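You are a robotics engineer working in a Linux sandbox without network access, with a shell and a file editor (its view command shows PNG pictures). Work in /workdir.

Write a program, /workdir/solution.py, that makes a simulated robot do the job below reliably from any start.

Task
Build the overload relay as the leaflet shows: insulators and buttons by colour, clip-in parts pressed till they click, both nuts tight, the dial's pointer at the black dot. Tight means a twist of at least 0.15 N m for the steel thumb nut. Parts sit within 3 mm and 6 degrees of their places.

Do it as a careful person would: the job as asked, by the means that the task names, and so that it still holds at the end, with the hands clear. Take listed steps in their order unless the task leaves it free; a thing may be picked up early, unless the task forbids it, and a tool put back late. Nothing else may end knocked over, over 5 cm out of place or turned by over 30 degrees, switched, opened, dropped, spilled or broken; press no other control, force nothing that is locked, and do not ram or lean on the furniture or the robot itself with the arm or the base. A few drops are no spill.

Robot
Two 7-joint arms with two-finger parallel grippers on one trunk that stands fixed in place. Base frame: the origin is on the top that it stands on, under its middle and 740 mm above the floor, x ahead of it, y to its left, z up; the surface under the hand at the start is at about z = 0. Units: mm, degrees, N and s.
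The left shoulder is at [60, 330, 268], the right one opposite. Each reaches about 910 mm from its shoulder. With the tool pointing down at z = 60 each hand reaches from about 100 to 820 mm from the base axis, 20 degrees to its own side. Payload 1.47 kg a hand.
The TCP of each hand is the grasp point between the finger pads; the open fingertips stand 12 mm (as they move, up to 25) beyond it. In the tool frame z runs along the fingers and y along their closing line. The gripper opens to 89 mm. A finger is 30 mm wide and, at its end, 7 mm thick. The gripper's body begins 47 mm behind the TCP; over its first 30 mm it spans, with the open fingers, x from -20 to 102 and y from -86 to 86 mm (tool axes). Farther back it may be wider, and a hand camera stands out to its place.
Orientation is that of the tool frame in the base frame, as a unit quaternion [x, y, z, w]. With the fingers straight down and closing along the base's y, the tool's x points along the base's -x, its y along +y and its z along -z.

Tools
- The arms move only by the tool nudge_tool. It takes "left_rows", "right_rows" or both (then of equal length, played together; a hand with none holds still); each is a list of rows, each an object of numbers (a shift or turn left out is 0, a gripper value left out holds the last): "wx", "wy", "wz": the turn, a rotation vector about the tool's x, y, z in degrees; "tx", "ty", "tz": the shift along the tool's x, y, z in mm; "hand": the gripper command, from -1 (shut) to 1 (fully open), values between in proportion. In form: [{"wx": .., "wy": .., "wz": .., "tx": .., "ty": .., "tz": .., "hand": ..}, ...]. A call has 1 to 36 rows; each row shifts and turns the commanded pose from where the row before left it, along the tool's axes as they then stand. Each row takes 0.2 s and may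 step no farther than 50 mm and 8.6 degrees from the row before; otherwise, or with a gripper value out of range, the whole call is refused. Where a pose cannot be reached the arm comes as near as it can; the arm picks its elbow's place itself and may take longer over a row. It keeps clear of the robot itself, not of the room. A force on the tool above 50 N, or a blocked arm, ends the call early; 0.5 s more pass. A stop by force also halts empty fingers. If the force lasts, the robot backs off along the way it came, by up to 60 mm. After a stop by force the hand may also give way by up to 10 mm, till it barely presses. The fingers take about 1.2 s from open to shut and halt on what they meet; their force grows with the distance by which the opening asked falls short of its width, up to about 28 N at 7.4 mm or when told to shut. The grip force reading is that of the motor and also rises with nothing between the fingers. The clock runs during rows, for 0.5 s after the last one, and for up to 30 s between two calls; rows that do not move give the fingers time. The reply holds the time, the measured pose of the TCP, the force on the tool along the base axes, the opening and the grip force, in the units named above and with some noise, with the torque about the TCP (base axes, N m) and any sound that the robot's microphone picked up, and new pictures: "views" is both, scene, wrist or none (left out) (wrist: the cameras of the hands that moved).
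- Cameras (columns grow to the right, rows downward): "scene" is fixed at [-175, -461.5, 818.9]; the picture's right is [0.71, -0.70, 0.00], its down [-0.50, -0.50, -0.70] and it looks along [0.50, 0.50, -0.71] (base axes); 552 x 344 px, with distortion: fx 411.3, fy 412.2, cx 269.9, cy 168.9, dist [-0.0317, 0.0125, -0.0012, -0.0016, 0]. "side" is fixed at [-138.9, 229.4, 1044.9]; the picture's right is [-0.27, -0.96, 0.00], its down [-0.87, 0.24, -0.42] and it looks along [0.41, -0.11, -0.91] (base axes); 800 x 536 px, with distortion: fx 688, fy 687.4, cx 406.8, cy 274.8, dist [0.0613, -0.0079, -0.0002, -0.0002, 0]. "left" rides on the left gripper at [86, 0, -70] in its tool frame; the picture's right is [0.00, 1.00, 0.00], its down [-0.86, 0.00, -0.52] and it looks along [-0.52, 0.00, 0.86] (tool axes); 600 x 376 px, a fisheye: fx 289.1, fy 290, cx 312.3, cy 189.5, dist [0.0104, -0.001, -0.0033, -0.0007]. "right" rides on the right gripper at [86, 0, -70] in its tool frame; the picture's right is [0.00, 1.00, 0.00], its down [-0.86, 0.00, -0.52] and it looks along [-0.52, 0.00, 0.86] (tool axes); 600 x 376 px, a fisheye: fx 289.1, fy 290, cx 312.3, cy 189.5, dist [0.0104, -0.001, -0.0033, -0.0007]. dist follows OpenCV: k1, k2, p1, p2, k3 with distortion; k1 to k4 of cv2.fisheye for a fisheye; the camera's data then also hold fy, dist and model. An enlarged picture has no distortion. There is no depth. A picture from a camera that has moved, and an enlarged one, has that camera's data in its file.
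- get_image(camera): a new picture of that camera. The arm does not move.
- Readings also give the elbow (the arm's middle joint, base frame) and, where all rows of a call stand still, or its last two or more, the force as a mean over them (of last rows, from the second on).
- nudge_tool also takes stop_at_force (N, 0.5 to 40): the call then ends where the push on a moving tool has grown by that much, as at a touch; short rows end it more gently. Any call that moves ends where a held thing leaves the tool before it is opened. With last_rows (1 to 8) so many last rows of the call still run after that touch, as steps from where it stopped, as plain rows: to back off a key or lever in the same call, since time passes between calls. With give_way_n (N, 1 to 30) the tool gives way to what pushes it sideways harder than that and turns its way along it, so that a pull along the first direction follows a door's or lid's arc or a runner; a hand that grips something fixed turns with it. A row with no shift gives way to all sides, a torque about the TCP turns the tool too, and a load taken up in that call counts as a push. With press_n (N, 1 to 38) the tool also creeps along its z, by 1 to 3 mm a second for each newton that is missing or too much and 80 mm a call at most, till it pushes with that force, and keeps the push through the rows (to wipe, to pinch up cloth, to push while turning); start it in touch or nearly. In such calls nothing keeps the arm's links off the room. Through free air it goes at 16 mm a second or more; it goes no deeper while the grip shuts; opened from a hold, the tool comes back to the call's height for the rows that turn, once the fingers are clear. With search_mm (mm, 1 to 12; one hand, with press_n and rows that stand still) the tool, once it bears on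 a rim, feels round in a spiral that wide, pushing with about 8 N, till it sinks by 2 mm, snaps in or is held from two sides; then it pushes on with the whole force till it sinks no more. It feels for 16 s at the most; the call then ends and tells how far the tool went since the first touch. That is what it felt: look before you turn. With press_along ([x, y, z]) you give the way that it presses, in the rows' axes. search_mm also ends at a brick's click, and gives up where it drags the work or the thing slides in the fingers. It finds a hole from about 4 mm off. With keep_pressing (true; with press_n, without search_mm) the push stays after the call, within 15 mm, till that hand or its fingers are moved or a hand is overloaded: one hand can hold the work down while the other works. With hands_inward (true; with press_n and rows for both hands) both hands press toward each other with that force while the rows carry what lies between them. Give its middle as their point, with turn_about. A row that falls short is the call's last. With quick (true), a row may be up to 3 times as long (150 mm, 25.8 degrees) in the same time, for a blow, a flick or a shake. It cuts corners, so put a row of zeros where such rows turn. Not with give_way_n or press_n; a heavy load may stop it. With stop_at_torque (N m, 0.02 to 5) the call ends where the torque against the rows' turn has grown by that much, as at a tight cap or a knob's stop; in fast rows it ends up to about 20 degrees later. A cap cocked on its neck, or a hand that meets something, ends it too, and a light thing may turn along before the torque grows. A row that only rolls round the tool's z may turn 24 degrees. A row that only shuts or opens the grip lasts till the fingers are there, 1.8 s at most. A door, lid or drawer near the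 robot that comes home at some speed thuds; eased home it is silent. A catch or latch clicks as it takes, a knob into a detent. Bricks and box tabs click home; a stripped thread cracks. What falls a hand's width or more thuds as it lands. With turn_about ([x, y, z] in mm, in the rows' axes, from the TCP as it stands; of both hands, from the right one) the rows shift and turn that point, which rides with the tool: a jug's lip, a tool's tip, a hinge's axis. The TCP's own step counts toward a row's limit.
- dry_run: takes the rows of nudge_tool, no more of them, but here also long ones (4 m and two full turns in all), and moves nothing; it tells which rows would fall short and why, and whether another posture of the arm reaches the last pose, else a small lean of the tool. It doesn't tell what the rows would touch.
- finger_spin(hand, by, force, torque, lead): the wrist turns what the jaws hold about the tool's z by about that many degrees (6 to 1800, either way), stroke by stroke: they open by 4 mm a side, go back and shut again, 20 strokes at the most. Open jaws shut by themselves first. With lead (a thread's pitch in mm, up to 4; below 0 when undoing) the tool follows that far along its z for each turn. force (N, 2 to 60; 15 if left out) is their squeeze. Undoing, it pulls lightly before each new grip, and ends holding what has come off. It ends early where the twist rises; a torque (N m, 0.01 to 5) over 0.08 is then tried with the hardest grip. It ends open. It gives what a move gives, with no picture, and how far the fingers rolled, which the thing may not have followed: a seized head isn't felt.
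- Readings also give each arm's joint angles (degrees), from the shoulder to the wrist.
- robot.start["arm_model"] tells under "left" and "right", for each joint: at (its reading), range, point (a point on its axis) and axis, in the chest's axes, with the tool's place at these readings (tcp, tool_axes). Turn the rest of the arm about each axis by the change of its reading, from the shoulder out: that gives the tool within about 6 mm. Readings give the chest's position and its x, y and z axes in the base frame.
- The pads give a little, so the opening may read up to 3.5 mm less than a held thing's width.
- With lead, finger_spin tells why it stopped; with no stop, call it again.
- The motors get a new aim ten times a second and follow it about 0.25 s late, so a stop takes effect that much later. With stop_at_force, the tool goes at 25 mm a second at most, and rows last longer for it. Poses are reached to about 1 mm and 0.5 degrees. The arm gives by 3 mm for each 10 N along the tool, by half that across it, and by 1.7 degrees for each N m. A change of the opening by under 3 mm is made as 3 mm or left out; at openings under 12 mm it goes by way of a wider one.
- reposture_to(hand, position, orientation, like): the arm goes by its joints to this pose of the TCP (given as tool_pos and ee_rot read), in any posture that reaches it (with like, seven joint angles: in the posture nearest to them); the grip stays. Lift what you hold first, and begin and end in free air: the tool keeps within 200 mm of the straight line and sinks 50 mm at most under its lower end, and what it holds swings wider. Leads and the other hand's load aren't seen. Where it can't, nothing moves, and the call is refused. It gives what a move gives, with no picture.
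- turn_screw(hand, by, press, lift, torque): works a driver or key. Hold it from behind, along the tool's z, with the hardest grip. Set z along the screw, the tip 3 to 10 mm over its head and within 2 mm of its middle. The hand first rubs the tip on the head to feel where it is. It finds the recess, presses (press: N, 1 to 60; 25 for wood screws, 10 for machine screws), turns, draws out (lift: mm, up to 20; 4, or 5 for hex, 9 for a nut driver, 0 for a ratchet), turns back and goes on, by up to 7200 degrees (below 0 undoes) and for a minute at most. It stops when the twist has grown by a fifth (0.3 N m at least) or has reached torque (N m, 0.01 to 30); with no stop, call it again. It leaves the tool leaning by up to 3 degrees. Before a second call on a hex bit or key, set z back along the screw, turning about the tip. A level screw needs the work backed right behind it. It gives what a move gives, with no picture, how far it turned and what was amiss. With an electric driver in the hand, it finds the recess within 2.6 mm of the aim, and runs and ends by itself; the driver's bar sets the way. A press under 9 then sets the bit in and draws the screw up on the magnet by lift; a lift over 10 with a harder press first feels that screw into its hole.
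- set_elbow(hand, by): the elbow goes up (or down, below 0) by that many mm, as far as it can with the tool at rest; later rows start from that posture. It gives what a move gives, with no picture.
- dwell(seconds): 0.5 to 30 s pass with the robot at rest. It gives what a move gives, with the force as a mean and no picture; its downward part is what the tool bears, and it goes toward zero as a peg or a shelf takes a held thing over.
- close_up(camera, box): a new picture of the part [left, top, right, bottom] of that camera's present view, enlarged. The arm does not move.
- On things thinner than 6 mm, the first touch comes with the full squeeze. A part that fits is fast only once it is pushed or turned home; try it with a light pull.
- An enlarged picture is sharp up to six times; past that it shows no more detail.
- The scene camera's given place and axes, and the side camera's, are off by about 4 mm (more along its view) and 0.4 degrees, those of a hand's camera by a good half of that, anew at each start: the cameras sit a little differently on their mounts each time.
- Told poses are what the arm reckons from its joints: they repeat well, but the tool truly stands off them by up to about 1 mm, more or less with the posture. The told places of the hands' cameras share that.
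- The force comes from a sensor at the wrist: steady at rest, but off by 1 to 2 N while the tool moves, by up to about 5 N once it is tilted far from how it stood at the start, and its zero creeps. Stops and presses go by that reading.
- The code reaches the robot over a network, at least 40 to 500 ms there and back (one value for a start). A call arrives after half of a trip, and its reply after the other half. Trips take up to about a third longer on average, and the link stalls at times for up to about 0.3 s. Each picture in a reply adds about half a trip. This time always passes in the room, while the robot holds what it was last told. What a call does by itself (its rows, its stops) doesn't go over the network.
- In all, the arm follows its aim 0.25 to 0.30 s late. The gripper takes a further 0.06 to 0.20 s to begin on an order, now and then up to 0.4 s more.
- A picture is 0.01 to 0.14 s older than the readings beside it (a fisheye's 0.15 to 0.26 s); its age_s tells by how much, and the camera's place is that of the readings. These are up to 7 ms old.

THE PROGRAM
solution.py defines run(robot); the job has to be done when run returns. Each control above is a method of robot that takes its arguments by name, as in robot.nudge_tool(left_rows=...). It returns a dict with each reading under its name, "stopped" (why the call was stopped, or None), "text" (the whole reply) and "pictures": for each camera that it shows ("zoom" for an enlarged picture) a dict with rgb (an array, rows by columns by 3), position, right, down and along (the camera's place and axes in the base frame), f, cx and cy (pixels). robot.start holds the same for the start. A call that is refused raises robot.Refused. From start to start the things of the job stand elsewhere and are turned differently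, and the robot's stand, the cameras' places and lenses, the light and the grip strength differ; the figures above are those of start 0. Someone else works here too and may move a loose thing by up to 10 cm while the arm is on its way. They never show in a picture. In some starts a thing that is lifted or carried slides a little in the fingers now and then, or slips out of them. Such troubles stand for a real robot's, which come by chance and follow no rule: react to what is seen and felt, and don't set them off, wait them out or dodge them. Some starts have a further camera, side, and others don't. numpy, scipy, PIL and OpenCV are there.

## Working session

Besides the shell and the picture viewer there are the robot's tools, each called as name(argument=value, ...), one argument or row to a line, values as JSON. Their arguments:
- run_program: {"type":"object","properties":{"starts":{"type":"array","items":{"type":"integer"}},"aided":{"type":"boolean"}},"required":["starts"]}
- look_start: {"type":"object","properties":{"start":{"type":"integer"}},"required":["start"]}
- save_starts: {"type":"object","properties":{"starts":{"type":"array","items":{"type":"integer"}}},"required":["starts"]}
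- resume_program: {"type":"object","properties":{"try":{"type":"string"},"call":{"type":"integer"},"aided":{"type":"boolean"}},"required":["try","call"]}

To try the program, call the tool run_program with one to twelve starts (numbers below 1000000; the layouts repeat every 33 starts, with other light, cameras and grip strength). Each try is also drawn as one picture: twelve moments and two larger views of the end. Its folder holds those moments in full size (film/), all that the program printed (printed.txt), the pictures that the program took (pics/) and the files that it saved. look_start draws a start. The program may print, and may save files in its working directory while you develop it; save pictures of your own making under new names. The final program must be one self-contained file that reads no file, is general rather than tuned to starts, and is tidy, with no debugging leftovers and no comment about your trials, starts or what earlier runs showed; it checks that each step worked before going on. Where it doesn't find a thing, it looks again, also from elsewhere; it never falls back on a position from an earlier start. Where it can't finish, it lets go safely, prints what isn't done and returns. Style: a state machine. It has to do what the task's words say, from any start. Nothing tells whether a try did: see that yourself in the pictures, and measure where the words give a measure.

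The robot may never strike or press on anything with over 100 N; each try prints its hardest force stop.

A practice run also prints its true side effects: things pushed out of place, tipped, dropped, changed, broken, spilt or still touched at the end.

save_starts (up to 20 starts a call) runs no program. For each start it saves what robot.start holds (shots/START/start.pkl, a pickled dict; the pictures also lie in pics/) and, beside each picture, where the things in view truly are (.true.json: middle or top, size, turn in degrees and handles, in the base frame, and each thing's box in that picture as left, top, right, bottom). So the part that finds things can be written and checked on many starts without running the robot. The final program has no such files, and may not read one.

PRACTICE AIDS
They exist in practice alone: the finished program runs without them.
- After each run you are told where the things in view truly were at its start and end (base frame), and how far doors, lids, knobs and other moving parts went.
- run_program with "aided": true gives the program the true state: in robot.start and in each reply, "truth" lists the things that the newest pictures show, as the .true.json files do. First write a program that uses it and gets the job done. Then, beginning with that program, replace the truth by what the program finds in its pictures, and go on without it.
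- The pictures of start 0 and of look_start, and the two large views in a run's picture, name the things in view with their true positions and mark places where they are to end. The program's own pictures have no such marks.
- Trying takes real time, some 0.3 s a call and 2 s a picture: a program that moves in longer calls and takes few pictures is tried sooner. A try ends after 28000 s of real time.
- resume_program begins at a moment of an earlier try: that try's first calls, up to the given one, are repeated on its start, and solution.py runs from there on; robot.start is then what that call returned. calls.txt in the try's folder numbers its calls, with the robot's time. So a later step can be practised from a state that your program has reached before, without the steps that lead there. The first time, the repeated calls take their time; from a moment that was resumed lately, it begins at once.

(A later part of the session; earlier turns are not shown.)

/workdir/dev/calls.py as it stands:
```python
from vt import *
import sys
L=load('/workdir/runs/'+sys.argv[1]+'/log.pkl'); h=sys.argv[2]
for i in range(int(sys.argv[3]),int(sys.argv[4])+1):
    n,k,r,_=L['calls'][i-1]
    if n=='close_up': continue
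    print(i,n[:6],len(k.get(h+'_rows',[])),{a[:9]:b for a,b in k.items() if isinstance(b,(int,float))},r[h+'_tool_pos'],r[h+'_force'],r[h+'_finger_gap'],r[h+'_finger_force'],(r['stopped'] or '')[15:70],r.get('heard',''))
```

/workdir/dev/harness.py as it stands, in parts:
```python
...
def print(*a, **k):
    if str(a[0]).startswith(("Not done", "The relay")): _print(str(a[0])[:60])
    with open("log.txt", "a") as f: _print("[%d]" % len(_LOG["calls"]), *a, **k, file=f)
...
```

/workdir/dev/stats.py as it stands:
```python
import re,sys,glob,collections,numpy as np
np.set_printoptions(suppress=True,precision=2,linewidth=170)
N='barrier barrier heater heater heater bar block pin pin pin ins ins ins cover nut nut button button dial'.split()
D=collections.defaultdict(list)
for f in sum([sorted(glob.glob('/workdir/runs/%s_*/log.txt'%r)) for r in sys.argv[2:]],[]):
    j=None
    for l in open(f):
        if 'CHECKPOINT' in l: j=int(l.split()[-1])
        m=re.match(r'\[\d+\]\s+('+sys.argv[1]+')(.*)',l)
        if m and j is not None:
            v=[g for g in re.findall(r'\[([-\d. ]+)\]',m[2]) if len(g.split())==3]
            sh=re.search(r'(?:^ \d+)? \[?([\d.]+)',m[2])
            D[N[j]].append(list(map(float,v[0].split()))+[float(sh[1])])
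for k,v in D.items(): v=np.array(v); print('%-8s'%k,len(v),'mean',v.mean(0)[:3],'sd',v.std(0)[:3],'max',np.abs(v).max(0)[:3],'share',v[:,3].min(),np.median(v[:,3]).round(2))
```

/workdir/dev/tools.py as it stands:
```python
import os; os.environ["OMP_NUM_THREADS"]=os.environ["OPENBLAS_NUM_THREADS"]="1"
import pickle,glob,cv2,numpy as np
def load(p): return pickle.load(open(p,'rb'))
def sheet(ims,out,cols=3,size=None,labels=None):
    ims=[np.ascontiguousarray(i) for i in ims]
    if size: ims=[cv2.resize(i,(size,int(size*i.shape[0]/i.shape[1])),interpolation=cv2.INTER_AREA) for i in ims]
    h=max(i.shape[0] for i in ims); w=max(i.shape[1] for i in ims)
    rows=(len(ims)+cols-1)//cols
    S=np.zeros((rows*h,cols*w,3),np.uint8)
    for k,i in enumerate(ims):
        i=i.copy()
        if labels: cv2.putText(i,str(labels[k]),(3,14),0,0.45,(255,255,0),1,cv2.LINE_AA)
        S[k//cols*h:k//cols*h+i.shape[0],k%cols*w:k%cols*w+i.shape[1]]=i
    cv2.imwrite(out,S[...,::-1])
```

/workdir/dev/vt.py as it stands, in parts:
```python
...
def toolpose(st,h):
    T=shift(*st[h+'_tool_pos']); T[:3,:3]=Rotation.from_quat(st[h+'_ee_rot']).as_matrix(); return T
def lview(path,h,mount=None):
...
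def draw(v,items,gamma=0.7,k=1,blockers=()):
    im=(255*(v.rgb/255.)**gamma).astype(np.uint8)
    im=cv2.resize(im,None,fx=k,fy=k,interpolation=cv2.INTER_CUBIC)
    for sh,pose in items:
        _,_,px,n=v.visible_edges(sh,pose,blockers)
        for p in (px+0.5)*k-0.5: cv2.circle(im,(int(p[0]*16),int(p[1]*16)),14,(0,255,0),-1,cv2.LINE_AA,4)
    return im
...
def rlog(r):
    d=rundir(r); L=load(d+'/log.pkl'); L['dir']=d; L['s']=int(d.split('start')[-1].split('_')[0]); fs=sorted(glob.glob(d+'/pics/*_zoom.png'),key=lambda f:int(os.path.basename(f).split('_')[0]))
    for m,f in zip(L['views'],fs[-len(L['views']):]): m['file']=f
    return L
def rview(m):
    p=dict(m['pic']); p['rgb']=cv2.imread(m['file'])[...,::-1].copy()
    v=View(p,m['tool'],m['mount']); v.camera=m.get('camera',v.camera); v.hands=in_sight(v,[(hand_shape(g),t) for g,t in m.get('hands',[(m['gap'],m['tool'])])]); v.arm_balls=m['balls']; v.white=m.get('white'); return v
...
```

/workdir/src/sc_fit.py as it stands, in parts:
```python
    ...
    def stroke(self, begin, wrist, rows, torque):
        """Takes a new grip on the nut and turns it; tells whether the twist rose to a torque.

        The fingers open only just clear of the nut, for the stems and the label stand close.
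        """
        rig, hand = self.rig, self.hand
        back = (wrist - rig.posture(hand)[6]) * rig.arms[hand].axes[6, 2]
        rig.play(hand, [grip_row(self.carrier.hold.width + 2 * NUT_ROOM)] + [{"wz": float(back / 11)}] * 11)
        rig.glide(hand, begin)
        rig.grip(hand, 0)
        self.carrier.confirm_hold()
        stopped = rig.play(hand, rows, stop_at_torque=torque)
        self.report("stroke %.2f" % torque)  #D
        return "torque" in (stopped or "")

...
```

```bash
cd /workdir && awk '/CHECKPOINT 6/,/CHECKPOINT 8/' runs/032_start127/log.txt | cut -c1-150; cd dev; cat pic.py | head -40
```

```text
[369] CHECKPOINT 6
[369] pick contact block right PASS 72 1.0 86 [ 60.  18.  -0. 119.   0.  43. 116.]
[376]   seen 0.97 [0.97 0.94 1.  ] [0.97 0.26]
[379]   seen 0.96 [0.96 0.9  1.  ] [0.18 0.08]
[381]   gap 72.0 72
[384]   in hand 1 1 [0.98] [-0.2   0.1  -0.38] [0.4 0.2 0.1]
[389]   in hand 1 1 [0.93] [0.17 0.29 0.02] [-0.3 -0.2  0.1]
[389] pass [ 74. -34.   9. 161. 155.  -7.  10.] [ 87. -53.   0. 161. 157. -27.  96.] [161.  -9. 184.]
[395]   offered 1 0.88 [-0.3  -0.61 -0.13] [ 0.  -0.1  0. ]
[398]   offered 1 0.86 [ 0.33 -0.12  0.04] [-0.  -0.1 -0. ]
[400]   gap 24.0 24
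[400]   forces [ 1.1 -0.1  0.2] [ 0.2  0.5 -1.9]
[404]   in hand 1 1 [0.87] [-0.39 -0.89  0.04] [ 0.3 -0.2  0.2]
[408] REFUSED reposture_to it found no way there; nothing moved [ 70. -21.   4. 148.  97.  12.  49.]
[408] REFUSED reposture_to it found no way there; nothing moved [ 72. -25.   4. 151. 111.   7.  62.]
[409] REFUSED reposture_to it found no way there; nothing moved [ 66. -14.   3. 142.  70.  23.  24.]
[409] REFUSED reposture_to it found no way there; nothing moved [ 68. -18.   3. 145.  83.  17.  37.]
[414]   in hand 1 1 [0.88] [ 0.22  0.23 -0.24] [-0.2 -0.1  0.1]
[421]   fixture left 0.81 [-0.42  0.44 -0.14] 0.8 [-0.19 -0.03 -0.01] [ 0.31 -0.11  0.01]
[422]   fixture right 0.74 [ 0.39  0.65 -0.72] 0.73 [-0.14 -0.67  0.17] [ 0.07 -0.27 -0.1 ]
[424]   in hand 2 1 [0.9, 0.93] [-0.29 -0.17  0.25] [ 0.  -0.  -0.1]
[425]     corrected [ 0.  -0.3 12.1] [ 0.1 -0.2  0.3] [-0. -0. -1.] 0.009 gap 24.0  
[426]     touch [ 0.1 -0.1  1.4] [-0.1  0.3  0.1] [ 0. -0.  0.] -0.0 gap 24.0 stopped in row 6 (left hand): the force on the tool changed by as much 
[427]     press 5 give [0.3 0.1 1.3] [-0.1  0.1  0.1] [-0. -0.  5.] -0.01 gap 24.0  
[428]     press 10 give [0.4 0.3 1.2] [-0.1  0.1  0.1] [-1.  2.  9.] -0.02 gap 24.0  
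[429]     press 17 give [ 0.1 -0.1 -0.1] [-0.1  0.1 -0.1] [-2.  2. 16.] 0.0 gap 24.0  snap
[434]   fixture left 0.74 [-0.32  0.13  0.08] 0.72 [-0.13 -0.12  0.03] [ 0.42 -0.28  0.08]
[435]   fixture right 0.72 [ 0.41  0.62 -0.72] 0.74 [-0.15 -0.79  0.16] [ 0.05 -0.26 -0.11]
[437]   seated 1 0.9 [0.08 0.03 0.23] [-0.2  0.   0. ]
[437] CHECKPOINT 7
[437] pick copper pin left FIT 8 0.0 22 [ 72.  23.  -0. 106.   0.  52. 110.]
[445]   seen 0.95 [0.95 0.95 1.  ] [0.49 0.8 ]
[448]   seen 0.98 [0.98 0.94 1.  ] [0.31 1.4 ]
[450]   gap 7.6 8
[453]   in hand 1 1 [0.87] [-0.22  0.26 -0.53] [-0.1  0.7  0.2]
[459]   in hand 1 1 [0.97] [ 0.48 -0.11 -0.22] [-0.  -0.2  0. ]
[465]   fixture left 0.79 [-0.74  0.06  0.05] 0.7 [-0.01  0.01  0.04] [ 0.41 -0.23 -0.02]
[466]   fixture right 0.74 [-0.68  0.06  0.42] 0.76 [-0.03 -0.42  0.05] [ 0.09  0.04 -0.14]
[468]   in hand 2 36 [0.79, 0.81] [-0.52 -0.07  0.62] [-0.   1.1  0. ]
[469]     corrected [-0.4  0.7 14.4] [ 0.1  0.1 -0.4] [ 0. -0. -1.] -0.0 gap 7.6  
[470]     touch [-0.3  0.6  1.3] [0.  0.  0.1] [0. 0. 0.] -0.0 gap 7.6 stopped in row 7 (left hand): the force on the tool changed by as much 
[471]     press 5 give [-0.4  0.6  1.2] [ 0.1 -0.   0.2] [-2.  0.  4.] -0.0 gap 7.6  
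[472]     press 10 give [-0.5  0.6  1.2] [0.2 0.4 0.1] [ 0. -1.  7.] 0.0 gap 7.6  
[473]     press 17 give [-0.6  0.9  0.9] [0.6 0.3 0.2] [-0.  2. 17.] -0.001 gap 7.6  
[474]     press 24 give [-0.5  0.9 -0.8] [0.8 0.5 0.2] [ 0. -0. 20.] -0.0 gap 7.6  snap
[479]   fixture left 0.74 [-0.71  0.29 -0.19] 0.72 [-0.03 -0.02  0.03] [ 0.43 -0.31 -0.01]
[480]   fixture right 0.78 [-0.85  0.12  0.52] 0.74 [-0.01 -0.41  0.03] [ 0.1   0.07 -0.15]
[482]   seated 1 0.96 [-0.05  0.18  0.2 ] [ 0.1 -0.2  0.3]
[482] CHECKPOINT 8
from vt import *
import sys
L=rlog(sys.argv[1] if sys.argv[1].isdigit() else '/workdir/runs/'+sys.argv[1]); ims=[];lab=[]
size=400
for a in sys.argv[2:]:
    if a.startswith('s'): size=int(a[1:]); continue
    lo,hi=map(int,(a.split('-')*2)[:2])
    for m in L['views']:
        if lo<=m['call']<=hi:
            v=rview(m); ims.append(draw(v,[(KINDS[n].shape if n in KINDS else FIXTURE,p) for n,p,*_ in m.get('fits',[])[-1:]])); lab.append('%d %s'%(m['call'],m['by']))
sheet(ims,'/tmp/a.png',min(len(ims),1600//size),size,lab)
```

```bash
cd /workdir/dev && cat > raw.py <<'E'
from vt import *
import sys
L=rlog('/workdir/runs/'+sys.argv[1]); ims=[];lab=[]
size=400
for a in sys.argv[2:]:
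    if a.startswith('s'): size=int(a[1:]); continue
    lo,hi=map(int,(a.split('-')*2)[:2])
    for m in L['views']:
        if lo<=m['call']<=hi:
            v=rview(m); ims.append(draw(v,[])); lab.append('%d %s'%(m['call'],m['by']))
sheet(ims,'/tmp/a.png',min(len(ims),1600//size),size,lab)
E
python raw.py 032_start127 367 435 480 695 722 723 745 746
```

```text
(no output)
```

View /tmp/a.png

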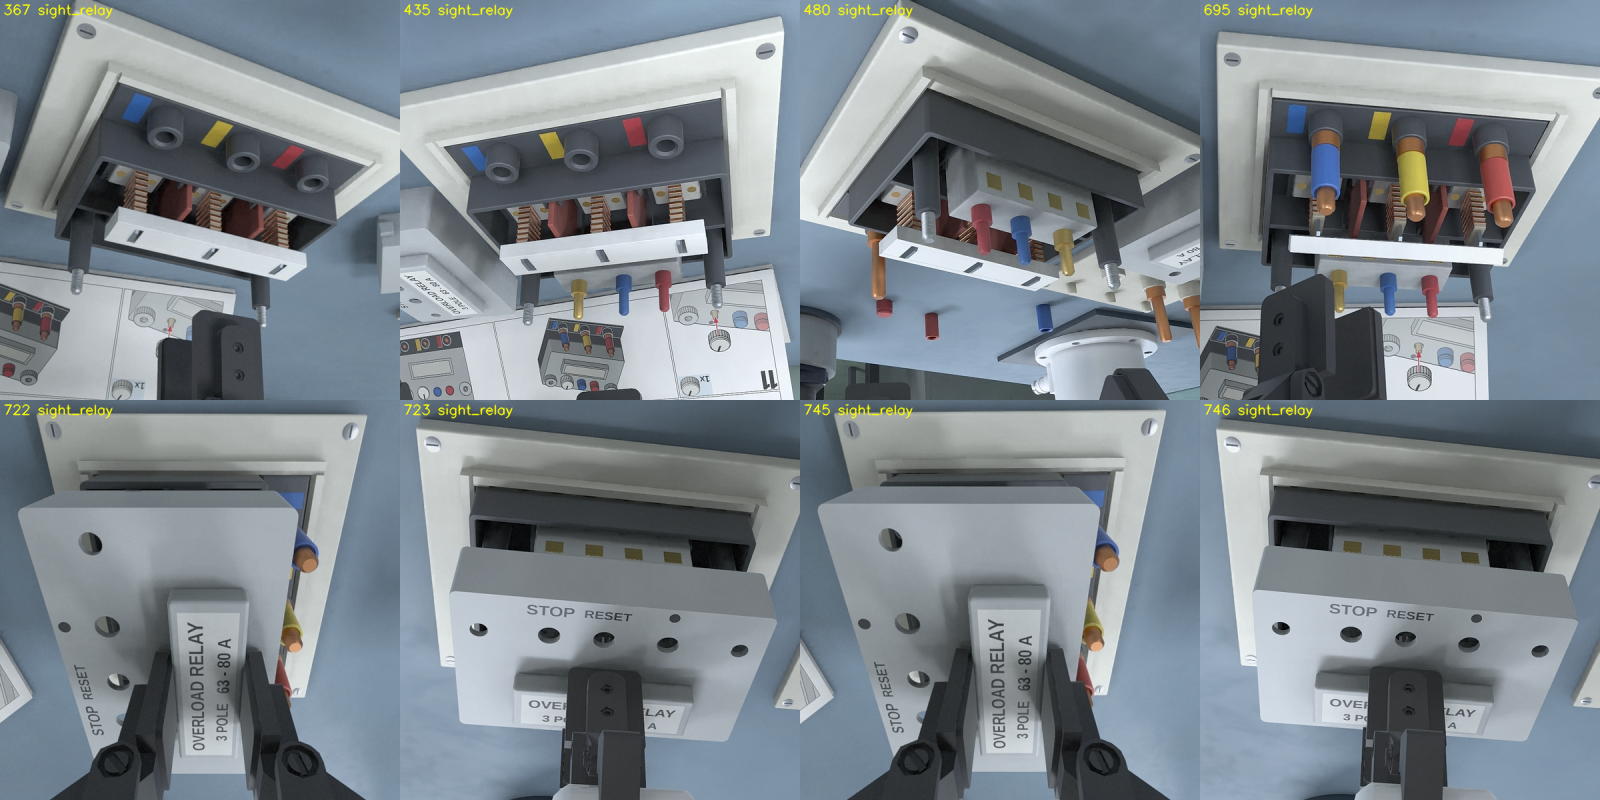

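```bash
cd /workdir && awk '/CHECKPOINT 8/,/CHECKPOINT 13/' runs/032_start127/log.txt | grep -E "pick|seated|fixture|touch|press" | cut -c1-120; cd dev; python - <<'E'
from vt import *
L=rlog('/workdir/runs/032_start127')
print([ (m['call'],m['hand']) for m in L['views'] if m['by']=='sight_relay' and 480<m['call']<700])
E
```

```text
[482] pick copper pin left FIT 8 0.0 22 [ 74.  30.  -0.  94.   0.  56. 112.]
[508]   fixture left 0.84 [-0.52 -0.04 -0.03] 0.74 [-0.06  0.01 -0.01] [ 0.32 -0.18  0.  ]
[509]   fixture right 0.76 [-0.29 -0.31  0.17] 0.73 [-0.1  -0.45  0.1 ] [ 0.13 -0.17 -0.02]
[513]     touch [0.4 0.1 1.3] [-0.2 -0.2  0.1] [0. 0. 0.] 0.0 gap 7.6 stopped in row 7 (left hand): the force on the too
[514]     press 5 give [-0.2  0.5  1.3] [ 0.  -0.   0.1] [1. 1. 4.] 0.01 gap 7.6  
[515]     press 10 give [-0.2  0.5  1.2] [ 0.1 -0.1  0.1] [-0.  1.  8.] -0.0 gap 7.6  
[516]     press 17 give [-0.6  0.6  1. ] [0.4 0.3 0.1] [-1.  1. 17.] -0.01 gap 7.6  
[517]     press 24 give [-0.7  0.6 -0.1] [0.7 0.6 0. ] [-1.  1. 23.] -0.0 gap 7.6  snap
[522]   fixture left 0.77 [-0.49  0.05  0.1 ] 0.66 [-0.07 -0.    0.04] [ 0.39 -0.29 -0.02]
[523]   fixture right 0.75 [-0.25 -0.28  0.18] 0.76 [-0.1  -0.44  0.09] [ 0.12 -0.16 -0.01]
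[525]   seated 1 0.93 [ 0.17 -0.15 -0.4 ] [-0.2 -0.5  0. ]
[525] pick copper pin left FIT 8 0.0 22 [ 75.  38.  -0.  81.   0.  61. 114.]
[553]   fixture left 0.86 [-0.65  0.11 -0.22] 0.75 [-0.11  0.01  0.02] [ 0.37 -0.1   0.03]
[554]   fixture right 0.72 [-0.11 -0.35  0.22] 0.69 [-0.12 -0.41  0.08] [ 0.04 -0.17  0.  ]
[558]     touch [-0.6  0.3  1.1] [ 0.   0.2 -0.1] [0. 0. 0.] -0.01 gap 7.6 stopped in row 7 (left hand): the force on th
[559]     press 5 give [-1.1  0.6  1. ] [ 0.2  0.  -0.1] [-1.  1.  5.] -0.001 gap 7.6  
[560]     press 10 give [-1.2  0.4  0.9] [0.1 0.4 0. ] [0. 0. 8.] -0.01 gap 7.6  
[561]     press 17 give [-1.2  0.5  0.8] [0.2 0.3 0. ] [-0.  1. 17.] -0.001 gap 7.6  
[562]     press 24 give [-1.3  0.3 -0.7] [0.4 0.5 0. ] [-1.  2. 24.] -0.011 gap 7.6  snap
[567]   fixture left 0.87 [-0.57  0.05 -0.23] 0.77 [-0.08 -0.05  0.03] [ 0.21 -0.04  0.19]
[568]   fixture right 0.79 [-0.04 -0.25  0.31] 0.73 [-0.03 -0.3   0.08] [-0.01 -0.09  0.1 ]
[570]   seated 1 0.92 [ 0.05 -0.1   0.12] [ 0.  -0.2  0. ]
[570] pick red insulator left FIT 12.6 0.0 26.6 [ 89.   8.   0. 130.  -0.  43. -61.]
[595]   fixture left 0.89 [-0.62  0.11 -0.29] 0.82 [-0.02 -0.03 -0.01] [ 0.28 -0.11  0.12]
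[596]   fixture right 0.65 [-0.36 -0.11  0.02] 0.68 [ 0.12 -0.15  0.17] [0.04 0.11 0.02]
[600]     touch [-0.4 -0.1  0.2] [-0.3  0.4 -0.2] [-0.  0. -1.] 0.01 gap 12.8 stopped in row 14 (left hand): the force o
[601]     press 5 give [-0.5 -0.1  0.2] [-0.3  0.5 -0.2] [-1.  1.  5.] 0.01 gap 12.8  
[605]   fixture left 0.85 [-0.56  0.15 -0.23] 0.72 [-0.01  0.03  0.01] [0.11 0.03 0.13]
[606]   fixture right 0.81 [0.14 0.04 0.22] 0.73 [ 0.05 -0.    0.14] [ 0.01 -0.04  0.06]
[608]   seated 1 0.84 [-0.6  -0.4   0.36] [-1.7  1.9  0.6]
[608] pick yellow insulator right FIT 12.6 0.0 26.6 [  -9.  -40.   -0.  173.   -0.   48. -114.]
[633]   fixture right 0.81 [0.32 0.04 0.29] 0.74 [0.03 0.04 0.03] [ 0.09 -0.03  0.1 ]
[634]   fixture left 0.86 [ 0.69  0.94 -1.25] 0.76 [ 0.01 -0.04  0.15] [ 0.03 -0.1   0.21]
[638]     touch [-0.2  0.5  0.6] [ 0.  -0.  -0.1] [ 0. -0. -0.] 0.012 gap 12.4 stopped in row 14 (right hand): the force
[639]     press 5 give [-0.2  0.9  0.5] [ 0.2  0.  -0.1] [-1. -1.  6.] 0.002 gap 12.4  
[644]   fixture right 0.87 [ 0.35 -0.01  0.34] 0.78 [-0.05  0.02  0.03] [-0.02 -0.09 -0.03]
[645]   fixture left 0.84 [ 0.64  1.05 -1.27] 0.75 [-0.06  0.06  0.09] [ 0.05 -0.11  0.14]
[647]   seated 1 0.83 [-0.09  0.46  0.19] [0.4 0.7 0.1]
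[647] pick blue insulator left FIT 12.6 0.0 26.6 [  73.   14.   12.   91.   -3.   75. -169.]
[683]   fixture left 0.85 [-0.25  0.42  0.03] 0.78 [0.02 0.   0.  ] [ 0.   -0.05  0.08]
[684]   fixture right 0.85 [ 0.35 -0.17 -0.67] 0.78 [-0.09 -0.17  0.04] [-0.1  -0.1   0.01]
[688]     touch [0.3 0.7 0.1] [ 0.2 -0.3  0.1] [-0.  0.  0.] -0.01 gap 12.4 stopped in row 14 (left hand): the force on 
[689]     press 5 give [0.1 1.  0.1] [ 0.2 -0.2  0.1] [-2.  2.  6.] 0.0 gap 12.4  
[694]   fixture left 0.81 [-0.41  0.31 -0.16] 0.76 [0.08 0.   0.01] [-0.04  0.08  0.26]
[695]   fixture right 0.87 [ 0.38  0.12 -0.9 ] 0.77 [ 0.01 -0.13  0.09] [-0.04  0.05  0.21]
[697]   seated 1 0.86 [ 0.41 -0.18  0.31] [-1.2 -0.8  0.2]
[(508, 'left'), (509, 'right'), (522, 'left'), (523, 'right'), (553, 'left'), (554, 'right'), (567, 'left'), (568, 'right'), (595, 'left'), (596, 'right'), (605, 'left'), (606, 'right'), (633, 'right'), (634, 'left'), (644, 'right'), (645, 'left'), (683, 'left'), (684, 'right'), (694, 'left'), (695, 'right')]
```

```bash
cd /workdir/dev && python raw.py 032_start127 s320 568 596 606 633 634 645 683 684 694 695
```

```text
(no output)
```

View /tmp/a.png

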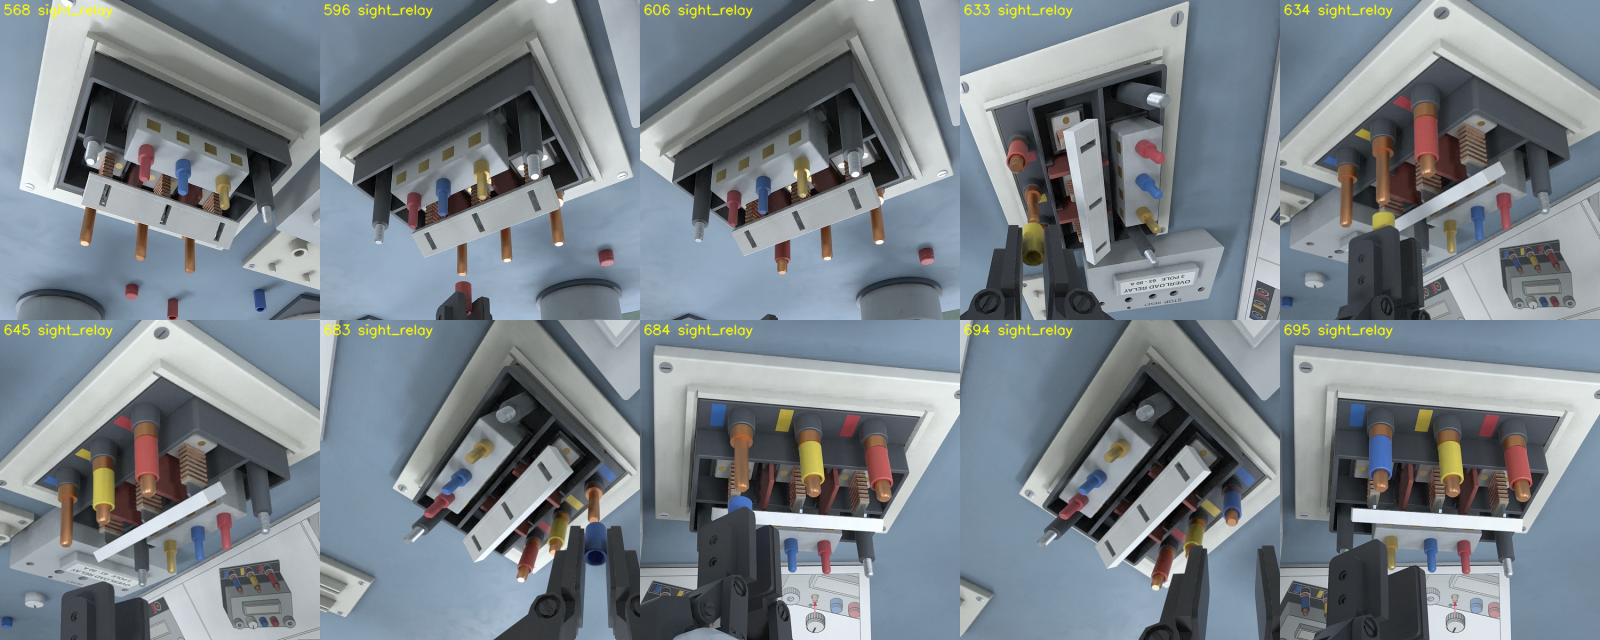

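```bash
cd /workdir/dev && python raw.py 032_start127 s400 508 522 553 567 509 523 554 568; python calls.py 032_start127 left 556 567 | cut -c1-200
```

```text
557 nudge_ 7 {'stop_at_f': 6.0} [239.1, -86.7, 71.6] [-0.2, 0.2, -0.8] 7.6 28.1  
558 nudge_ 7 {'stop_at_f': 6.0} [240.2, -87.2, 58.2] [0.1, 0.1, 0.2] 7.6 27.5 7 (left hand): the force on the tool changed by as much 
559 nudge_ 8 {'press_n': 5, 'give_way_': 2} [240.6, -87.6, 58.1] [-1.2, 1.1, 5.3] 7.6 28.2  
560 nudge_ 8 {'press_n': 10, 'give_way_': 2} [240.5, -87.4, 58.0] [0.1, 0.1, 8.0] 7.6 27.7  
561 nudge_ 8 {'press_n': 17, 'give_way_': 2} [240.6, -87.5, 57.9] [-0.4, 0.6, 16.6] 7.6 28.4  
562 nudge_ 8 {'press_n': 24, 'give_way_': 2} [240.7, -87.2, 56.4] [-0.8, 2.2, 23.7] 7.6 28.0  snap
563 nudge_ 1 {} [240.7, -86.9, 56.4] [0.1, 0.0, -0.5] 17.6 0.0  
564 nudge_ 2 {} [237.7, -82.0, 126.9] [-0.5, 0.0, -0.8] 17.6 0.0  
565 nudge_ 1 {} [240.7, -87.4, 141.5] [0.0, -0.2, -0.6] 17.6 0.0  
566 dwell 0 {'seconds': 0.5} [240.7, -87.5, 141.3] [-0.2, -0.3, -0.6] 17.6 0.1  
```

View /tmp/a.png

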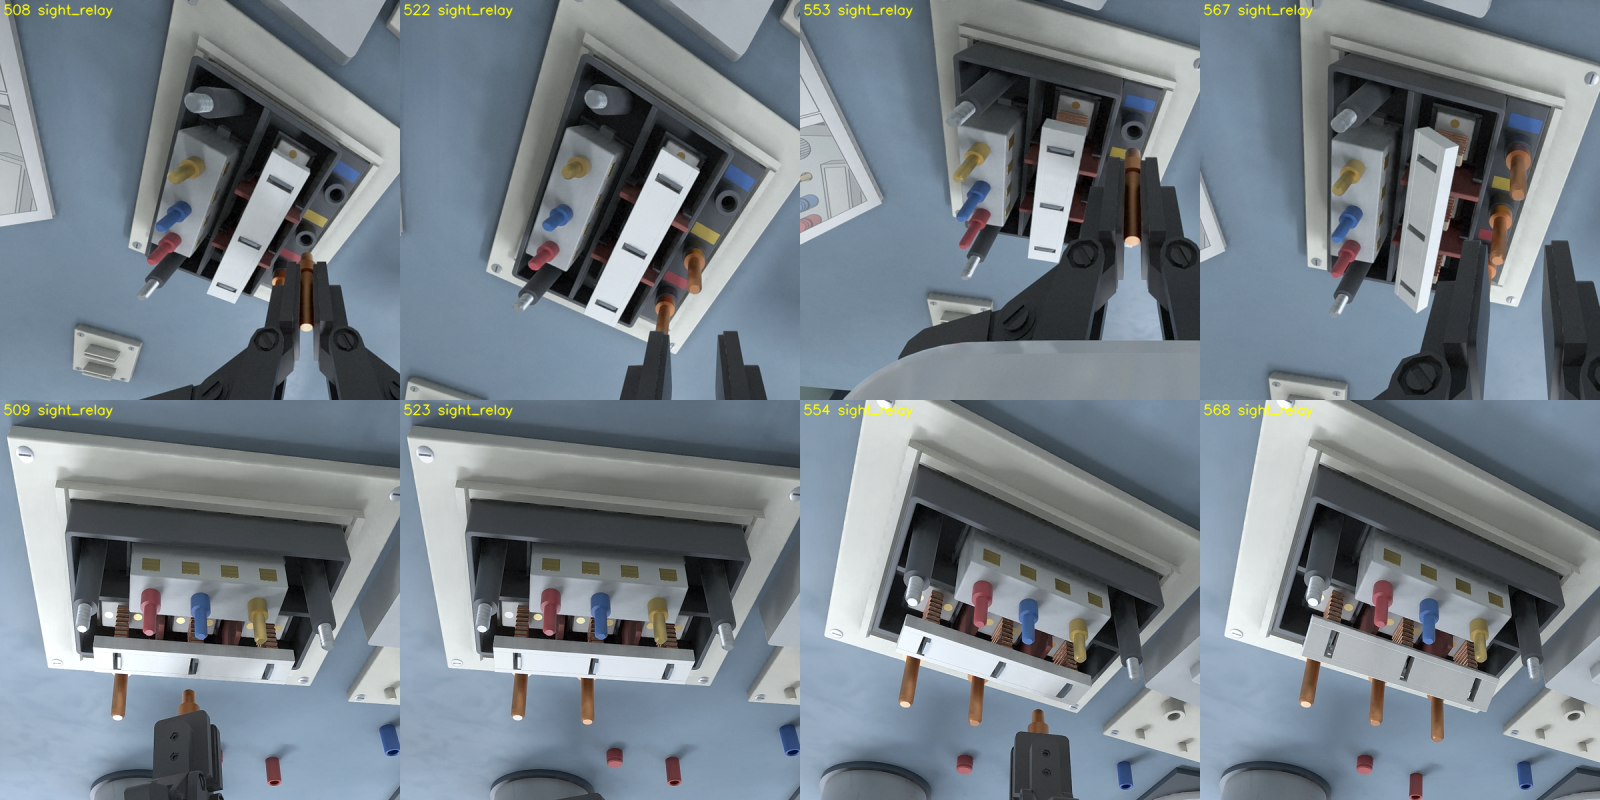

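```bash
cd /workdir/dev && python - <<'E'
from vt import *
import glob
L=rlog('/workdir/runs/032_start127')
for i in (561,562,563): print(i+1, L['calls'][i][2]['text'][:900].replace('\n',' | '), '\n')
rows=[]
for d in sorted(glob.glob('/workdir/runs/032_*')):
    L=rlog(d); C=L['calls']
    for i,(n,k,r,t) in enumerate(C[:-3]):
        if 'press_n' in k and 'press_n' not in C[i+1][1]:
            h='left' if 'left_rows' in k else 'right'
            k2=C[i+2][1].get(h+'_rows')
            if not k2 or 'tz' not in k2[0] or 'stop_at_torque' in C[i+2][1]: continue
            p0=np.array(C[i+1][2][h+'_tool_pos']); p1=np.array(C[i+2][2][h+'_tool_pos'])
            rows.append((k['press_n'], np.hypot(*(p1-p0)[:2])))
rows=np.array(rows)
for f in np.unique(rows[:,0]): 
    x=rows[rows[:,0]==f,1]; print(f,len(x),np.percentile(x,[50,90,100]).round(1))
E
```

```text
562 time_s: 810.1 | left_tool_pos: [240.7, -87.2, 56.4] | left_ee_rot: [0.757, -0.653, 0.0, -0.004] | left_force: [-0.8, 2.2, 23.7] | left_mean force: [-0.88, 2.63, 22.29] | left_torque: [0.06, 0.09, -0.01] | left_finger_gap: 7.6 | left_finger_force: 28.0 | left_joint angles: [64.0, 13.7, 2.7, 131.5, -1.7, 35.0, -13.6] | left_elbow: [110.9, 221.0, 540.0] | right_tool_pos: [369.5, -38.8, 192.7] | right_ee_rot: [0.961, 0.168, -0.215, 0.038] | right_force: [0.6, 0.0, -0.9] | right_mean force: [0.59, -0.07, -0.82] | right_torque: [-0.03, 0.16, -0.01] | right_finger_gap: 88.8 | right_finger_force: 0.1 | right_joint angles: [37.2, 12.8, 1.8, 105.7, 7.6, 85.6, 16.9] | right_elbow: [151.1, -259.0, 542.0] | left joints allow a turn about the tool's z of: [200.0, -230.0] | chest position: [0.2, -0.1, 268.2] | chest axes: [[1.0, 0.0, 0.0002], [0.0, 1.0, -0.0001], [-0.0002, 0.0001, 1.0]] | head pan, tilt: [-15.2, 63.2] | heard: snap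 

563 time_s: 811.7 | left_tool_pos: [240.7, -86.9, 56.4] | left_ee_rot: [0.756, -0.654, -0.001, -0.003] | left_force: [0.1, 0.0, -0.5] | left_mean force: [-0.23, 0.14, -0.4] | left_torque: [-0.01, 0.01, 0.01] | left_finger_gap: 17.6 | left_finger_force: 0.0 | left_joint angles: [63.8, 13.7, 2.9, 131.5, -1.7, 35.2, -13.7] | left_elbow: [110.9, 221.0, 540.0] | right_tool_pos: [369.6, -38.8, 192.6] | right_ee_rot: [0.961, 0.168, -0.215, 0.038] | right_force: [0.6, 0.0, -0.8] | right_mean force: [0.63, -0.09, -0.79] | right_torque: [-0.03, 0.16, -0.01] | right_finger_gap: 88.8 | right_finger_force: 0.1 | right_joint angles: [37.2, 12.8, 1.8, 105.7, 7.6, 85.6, 16.9] | right_elbow: [151.1, -259.0, 542.0] | left joints allow a turn about the tool's z of: [170.0, -230.0] | chest position: [0.2, -0.1, 268.2] | chest axes: [[1.0, 0.0, 0.0], [0.0, 1.0, 0.0], [0.0, 0.0, 1.0]] | head pan, tilt: [-15.2, 63.2] 

564 time_s: 812.7 | left_tool_pos: [237.7, -82.0, 126.9] | left_ee_rot: [0.757, -0.653, -0.006, -0.004] | left_force: [-0.5, 0.0, -0.8] | left_torque: [0.0, -0.07, 0.0] | left_finger_gap: 17.6 | left_finger_force: 0.0 | left_joint angles: [62.9, 4.6, 3.9, 129.2, -0.7, 47.1, -14.4] | left_elbow: [90.9, 260.9, 556.1] | right_tool_pos: [369.5, -38.8, 192.6] | right_ee_rot: [0.961, 0.168, -0.215, 0.038] | right_force: [0.6, -0.1, -0.9] | right_torque: [-0.01, 0.16, -0.01] | right_finger_gap: 88.8 | right_finger_force: 0.1 | right_joint angles: [37.2, 12.8, 1.8, 105.7, 7.6, 85.6, 16.9] | right_elbow: [151.1, -259.0, 542.0] | left joints allow a turn about the tool's z of: [160.0, -190.0] | chest position: [0.2, -0.1, 268.2] | chest axes: [[1.0, 0.0, 0.0], [0.0, 1.0, 0.0], [0.0, 0.0, 1.0]] | head pan, tilt: [-15.2, 63.2] 

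5.0 104 [1.  1.7 2.8]
10.0 3 [1.6 2.1 2.3]
17.0 79 [3.2 4.1 4.9]
22.0 31 [5.1 6.  7.8]
24.0 18 [4.9 5.8 6.4]
31.0 4 [6.4 7.7 8.2]
38.0 6 [11.6 13.4 14.4]
```

```bash
cd /workdir && awk '{c=substr($1,2)+0} c>=1140 && c<=1302' runs/032_start129/log.txt | cut -c1-150 | head -90; cat resume.py
```

```text
[1140]     press 31 give [0.6 0.5 6.9] [ 0.8 -1.   0.1] [-3. -1. 32.] -0.015 gap 0.0  
[1141]     press 38 give [0.3 0.6 6.8] [ 0.6 -1.4 -0. ] [-2. -1. 40.] -0.012 gap 0.0  
[1142]     press 38 give [0.3 0.6 6.8] [ 0.6 -1.4 -0. ] [-2. -1. 37.] -0.013 gap 0.0  
[1147]   fixture right 0.91 [ 1.64  0.29 -0.54] 0.25 [-0.2   0.21 -0.  ] [-0.44  0.16  0.14]
[1148]   fixture left 0.88 [-0.14 -0.09  0.42] 0.82 [ 0.05 -0.05 -0.02] [-0.19 -0.17 -0.2 ]
[1150]   seated 45 0.7 [-1.41 -0.39  0.17] [-1.8  0.9  0.1]
[1153]   gap 14.7 14.8
[1154]     touch [-0.7 -0.4  0.1] [-0.6  0.3 -0.1] [-1.  0. -0.] -0.02 gap 14.7 stopped in row 2 (right hand): the force on the tool changed by as muc
[1155]     press 5 give [-0.1  0.  -0.3] [-0.6  0.2 -0.2] [-2. -0.  5.] -0.018 gap 14.7  
[1156]     press 10 give [-0.1  0.3 -0.4] [-0.7  0.4 -0.3] [-2. -1. 10.] -0.023 gap 14.7  
[1157]     press 17 give [-0.2  0.3 -0.4] [-0.9  0.5 -0.3] [-2. -2. 18.] -0.027 gap 14.7  
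[1158]     press 22 give [-0.2  0.5 -1.2] [-0.6  0.2 -0.2] [-2. -0. 20.] -0.034 gap 14.7  
[1165]     press 17 give [3.2 1.2 8.2] [-0.2 -0.2 -0.1] [-4. -1. 18.] -0.005 gap 0.0  
[1166]     press 17 give [3.2 1.2 8.2] [-0.2 -0.2 -0.1] [-3. -1. 17.] -0.02 gap 0.0  
[1167]     press 24 give [3.1 1.2 8.1] [-0.  -0.5 -0.4] [-2. -1. 24.] -0.01 gap 0.0  
[1168]     press 31 give [3.3 1.1 8. ] [ 0.2 -0.5 -0.3] [-3. -2. 32.] 0.002 gap 0.0  
[1169]     press 38 give [3.3 1.1 7.8] [ 0.5 -0.8 -0.3] [-2. -2. 38.] -0.02 gap 0.0  
[1170]     press 38 give [3.3 1.2 7.9] [ 0.5 -0.9 -0.3] [-2.  0. 37.] -0.037 gap 0.0  
[1173] FASTEN: the right hand fell short
[1173]    text: None None
[1178]   fixture right 0.96 [0.1  0.21 0.23] 0.94 [ 0.08 -0.53 -0.  ] [-0.06 -0.01  0.02]
[1179]   fixture left 0.84 [-0.1   0.38  0.01] 0.82 [ 0.01 -0.62  0.03] [0.01 0.1  0.17]
[1181]   seated 1 0.95 [ 0.12 -0.09  1.67] [ 0.   0.4 -0.2]
[1183]   gap 14.7 14.8
[1184]     touch [0.2 0.3 1.8] [ 0.1  0.4 -0.2] [-2. -0.  0.] -0.014 gap 14.7 stopped in row 2 (right hand): the force on the tool changed by as muc 
[1185]     press 5 give [0.2 0.5 1.7] [ 0.2  0.3 -0.2] [-1. -0.  5.] -0.017 gap 14.7  
[1186]     press 10 give [0.4 0.3 1.4] [ 0.2  0.2 -0.2] [-2. -0.  9.] -0.015 gap 14.7  
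[1187]     press 17 give [0.3 0.4 1.3] [-0.1  0.3 -0.2] [-2. -1. 16.] -0.013 gap 14.7  
[1188]     press 22 give [0.8 0.8 0.5] [-0.6  0.3 -0.1] [-2. -0. 21.] -0.012 gap 14.5  
[1195]     press 17 give [0.9 1.8 7.5] [-0.3 -0.1 -0. ] [-2. -2. 16.] -0.007 gap 0.0  
[1196]     press 24 give [1.  1.9 7.3] [ 0.2 -0.5 -0.1] [-2. -2. 25.] -0.014 gap 0.0  
[1197]     press 31 give [0.7 2.  7.1] [ 0.4 -0.7 -0.1] [-1. -1. 31.] 0.001 gap 0.0  
[1198]     press 38 give [0.7 2.  6.8] [ 0.5 -1.   0. ] [-1. -1. 38.] -0.008 gap 0.0  
[1199]     press 38 give [0.5 2.  6.8] [ 0.6 -1.  -0. ] [-1. -1. 38.] -0.014 gap 0.0  
[1204]   fixture right 0.96 [-0.08  0.26  0.26] 0.85 [-0.4   0.32 -0.  ] [-0.05  0.   -0.02]
[1205]   fixture left 0.9 [-0.14 -0.2   0.49] 0.8 [-0.12  0.21 -0.02] [-0.23 -0.19  0.02]
[1207]   seated 1 0.94 [-0.37 -0.09  1.62] [ 0.   0.4 -0.4]
[1210]   gap 14.7 14.8
[1211]     touch [-0.4 -0.5  1.8] [ 0.1  0.3 -0.3] [-2. -2.  0.] 0.004 gap 14.7 stopped in row 2 (right hand): the force on the tool changed by as muc
[1212]     press 5 give [-0.3 -0.6  1.4] [ 0.1  0.3 -0.2] [-3. -2.  6.] 0.021 gap 14.7  
[1213]     press 10 give [-0.3 -0.6  1.3] [ 0.2  0.  -0.2] [-3. -2. 11.] 0.014 gap 14.7  
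[1214]     press 17 give [-0.4 -0.6  1.2] [ 0.4 -0.1 -0.3] [-1. -1. 17.] -0.015 gap 14.7  
[1215]     press 22 give [-0.4 -0.6  1.1] [ 0.1 -0.2 -0.3] [-2. -2. 22.] 0.003 gap 14.7  
[1222]     press 17 give [0.1 1.  7.7] [ 0.1 -0.4 -0.3] [-3. -1. 17.] -0.009 gap 0.0  
[1223]     press 24 give [0.  0.9 7.6] [ 0.1 -0.6 -0.3] [-2. -2. 25.] -0.005 gap 0.0  
[1224]     press 31 give [0.  0.9 7.4] [ 0.3 -0.6 -0.3] [-1. -1. 31.] -0.005 gap 0.0  
[1225]     press 38 give [-0.   0.8  7.3] [ 0.  -0.7 -0.4] [-2. -1. 40.] -0.021 gap 0.0  
[1226]     press 38 give [-0.   0.8  7.3] [ 0.  -0.7 -0.4] [-1. -1. 38.] -0.01 gap 0.0  
[1231]   fixture right 0.89 [ 1.62  0.13 -0.36] 0.8 [-1.85 -0.42 -0.02] [-0.47  0.14 -0.14]
[1232]   fixture left 0.89 [-0.15 -0.13  0.49] 0.81 [-0.12  0.21 -0.01] [-0.24 -0.2   0.02]
[1234]   seated 1 0.94 [-0.37 -0.15  1.6 ] [-0.   0.2 -0.3]
[1237]   gap 14.7 14.8
[1238]     touch [-0.   0.5  1.5] [-0.   0.2 -0.3] [-1. -0. -0.] -0.012 gap 14.7 stopped in row 2 (right hand): the force on the tool changed by as mu
[1239]     press 5 give [0.3 0.5 1.5] [ 0.   0.1 -0.3] [-2. -1.  6.] -0.004 gap 14.7  
[1240]     press 10 give [0.3 0.4 1.4] [ 0.1  0.  -0.3] [-2. -1.  9.] -0.01 gap 14.7  
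[1241]     press 17 give [0.2 0.6 1.2] [-0.2  0.3 -0.4] [-2. -2. 18.] -0.011 gap 14.7  
[1242]     press 22 give [0.2 0.4 1.1] [-0.5  0.3 -0.4] [-1. -1. 22.] -0.009 gap 14.7  
[1249]     press 17 give [1.7 1.4 7.3] [ 0.   0.1 -0.6] [-2. -1. 17.] -0.008 gap 0.0  
[1250]     press 24 give [1.6 1.4 7.2] [ 0.2  0.1 -0.6] [-1. -0. 23.] -0.036 gap 0.0  
[1251]     press 31 give [1.4 1.5 7. ] [-0.2 -0.1 -0.5] [-3. -3. 33.] -0.009 gap 0.0  
[1252]     press 38 give [1.2 1.6 7.1] [ 0.2 -0.4 -0.5] [-3. -1. 39.] -0.022 gap 0.0  
[1253]     press 38 give [1.2 1.7 7.2] [ 0.2 -0.3 -0.3] [-1. -1. 40.] -0.046 gap 0.0  
[1258]   fixture right 0.91 [ 1.61  0.03 -0.46] 0.8 [-1.84 -0.4  -0.02] [-0.46  0.15 -0.13]
[1259]   fixture left 0.89 [-0.15 -0.13  0.49] 0.8 [-0.13  0.25 -0.02] [-0.23 -0.2   0.04]
[1261]   seated 1 0.94 [-0.42 -0.04  1.61] [ 0.1  0.1 -0.1]
[1264]   gap 14.5 14.8
[1265]     touch [-0.1  0.3  1.6] [ 0.1  0.1 -0.1] [-1. -1.  0.] -0.007 gap 14.5 stopped in row 2 (right hand): the force on the tool changed by as mu
[1266]     press 5 give [-0.   0.4  1.5] [ 0.1 -0.1 -0.2] [-1. -1.  5.] -0.002 gap 14.5  
[1267]     press 10 give [0.1 0.4 1.4] [ 0.1 -0.1 -0.1] [-3. -2. 11.] 0.027 gap 14.5  
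[1268]     press 17 give [0.1 0.3 1.3] [ 0.1 -0.1 -0.1] [-2. -3. 18.] 0.009 gap 14.5  
[1269]     press 22 give [0.1 0.2 1.2] [-0.2 -0.1 -0.1] [-2. -2. 22.] 0.009 gap 14.5  
[1276]     press 17 give [1.  1.9 8.9] [ 0.3 -0.3 -0.2] [-3. -1. 17.] -0.01 gap 0.0  
[1277]     press 24 give [1.1 1.8 8.8] [ 0.2 -0.5 -0.2] [-3. -2. 26.] 0.0 gap 0.0  
[1278]     press 31 give [0.9 1.8 8.7] [ 0.3 -0.7 -0.2] [-2. -2. 30.] -0.013 gap 0.0  
[1279]     press 38 give [1.  2.  8.3] [ 0.5 -1.  -0.2] [-2. -1. 37.] 0.011 gap 0.0  
[1280]     press 38 give [0.9 1.8 8.3] [ 0.5 -0.6 -0.1] [-2.  0. 38.] 0.007 gap 0.0  
[1285]   fixture right 0.96 [-0.06  0.05  0.3 ] 0.9 [-0.45  0.34 -0.01] [-0.06 -0.    0.  ]
[1286]   fixture left 0.9 [-0.23 -0.16  0.49] 0.78 [-0.11  0.22 -0.01] [-0.25 -0.2   0.01]
[1288]   seated 1 0.94 [-0.35 -0.15  1.6 ] [ 0.1  0.3 -0. ]
[1291]   gap 14.5 14.8
[1292]     touch [-0.1  0.2  1.9] [ 0.1  0.3 -0. ] [-1. -0.  0.] -0.002 gap 14.5 stopped in row 2 (right hand): the force on the tool changed by as mu
[1293]     press 5 give [0.  0.3 1.8] [ 0.2  0.2 -0. ] [-1. -2.  4.] 0.001 gap 14.5  
[1301] Not done: red button, blue button, dial
[1301] real 2777 s, cpu 115 s, calls 1301, pictures 322
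# python resume.py RUNDIR CALL [JOBS] : appends the checkpoint of that call to solution.py
import pickle,sys,base64
L=pickle.load(open('runs/'+sys.argv[1]+'/log.pkl','rb')); c=int(sys.argv[2])
open('solution.py','a').write('\nimport base64\n_STATE=dict(_pickle.loads(base64.b64decode(%r)),call=%d,count=%d)\n'%(base64.b64encode(L['points'][c]),c,int((sys.argv+[0])[3])))
```

```bash
cd /workdir && awk '/CHECKPOINT 16/{f=1} {c=substr($1,2)+0} f && c<=1140' runs/032_start129/log.txt | cut -c1-150; python dev/stats.py "seated" 032 | cut -c1-200; cd dev; python pic.py 032_start129 s400 1119-1125 1147-1150 1178-1181
```

```text
[1091] CHECKPOINT 16
[1091] pick red button right FIT 14.8 4.0 28.8 [-17. -18.  -6. 163. 158. -39. 116.]
[1099]   seen 0.92 [0.92 0.99 1.  ] [0.51 0.64]
[1102]   seen 0.93 [0.93 0.84 1.  ] [0.45 0.28]
[1104]   gap 14.5 14.8
[1107]   in hand 1 1 [0.88] [-0.92  0.17  1.4 ] [ 0.1 -0.3  0.2]
[1109] REFUSED reposture_to it found no way there; nothing moved [ 30.  -4.  -2. 131.  51.  25.  25.]
[1109] REFUSED reposture_to it found no way there; nothing moved [ 24.  -7.  -3. 135.  65.  15.  36.]
[1109] REFUSED reposture_to it found no way there; nothing moved [ 18. -10.  -3. 138.  79.   5.  46.]
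[1110] REFUSED reposture_to it found no way there; nothing moved [ 36.  -1.  -2. 128.  37.  34.  15.]
[1110] REFUSED reposture_to it found no way there; nothing moved [ 30.  -4.  -2. 131.  51.  25.  25.]
[1110] REFUSED reposture_to it found no way there; nothing moved [ 24.  -7.  -3. 135.  65.  15.  36.]
[1116]   in hand 1 1 [0.91] [-0.1   0.08  0.21] [ 0.   0.3 -0. ]
[1122]   fixture right 0.96 [-0.06  0.14  0.17] 0.9 [-0.12 -0.07  0.02] [-0.04  0.04 -0.3 ]
[1123]   fixture left 0.85 [-0.15 -0.11  0.42] 0.81 [ 0.2  -0.22 -0.02] [-0.22 -0.19 -0.41]
[1125]   in hand 2 1 [0.85, 1.0] [ 1.1  -0.14 -1.18] [-0.  -0.2  0. ]
[1126]     corrected [ 0.2 -0.5 11.5] [ 0.1  0.1 -0. ] [-1. -0. -0.] -0.012 gap 14.5  
[1127]     touch [-0.2  0.4  1.5] [ 0.1  0.1 -0. ] [-1. -0.  0.] -0.016 gap 14.5 stopped in row 6 (right hand): the force on the tool changed by as mu
[1128]     press 5 give [-0.   0.5  1.4] [ 0.2 -0.2 -0. ] [-1. -1.  5.] -0.027 gap 14.5  
[1129]     press 10 give [0.2 0.6 1.4] [ 0.4 -0.1  0.1] [-2. -1.  9.] -0.002 gap 14.5  
[1130]     press 17 give [0.2 0.5 1.2] [ 0.5 -0.4 -0. ] [-1.  0. 15.] -0.017 gap 14.5  
[1131]     press 22 give [0.4 0.5 1. ] [ 0.5 -0.5  0.1] [-3. -2. 23.] -0.004 gap 14.5  
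[1138]     press 17 give [0.8 0.4 7.2] [ 0.3 -0.5  0. ] [-3. -1. 16.] -0.02 gap 0.0  
[1139]     press 24 give [0.9 0.5 7.1] [ 0.6 -0.9  0. ] [-2. -1. 25.] -0.016 gap 0.0  
[1140]     press 31 give [0.6 0.5 6.9] [ 0.8 -1.   0.1] [-3. -1. 32.] -0.015 gap 0.0  
barrier  24 mean [-0.    0.09  0.08] sd [0.29 0.48 0.1 ] max [0.58 0.87 0.27] share 0.84 0.99
heater   36 mean [-0.09  0.09  0.25] sd [0.2  0.16 0.15] max [0.42 0.42 0.52] share 0.83 0.88
bar      12 mean [ 0.11 -0.06  0.39] sd [0.52 0.37 0.31] max [0.91 0.77 1.08] share 0.73 0.96
block    12 mean [-0.01  0.02  0.39] sd [0.11 0.09 0.2 ] max [0.2  0.2  0.83] share 0.84 0.9
pin      36 mean [ 0.03 -0.01  0.11] sd [0.15 0.14 0.39] max [0.45 0.44 1.64] share 0.89 0.95
ins      40 mean [-0.2  -0.23  0.59] sd [0.54 0.39 1.13] max [1.56 1.32 3.68] share 0.78 0.86
cover    10 mean [ 0.02  0.17 -0.07] sd [0.63 0.26 0.13] max [0.97 0.61 0.21] share 0.79 0.84
nut      19 mean [0.05 0.02 0.49] sd [0.2  0.11 0.17] max [0.53 0.25 0.73] share 0.71 0.82
button   22 mean [-0.1  -0.05  0.65] sd [0.39 0.26 0.62] max [1.41 0.78 1.67] share 0.7 0.9
dial     8 mean [ 0.01 -0.07  0.09] sd [0.1  0.07 0.46] max [0.18 0.15 1.23] share 0.81 0.86
```

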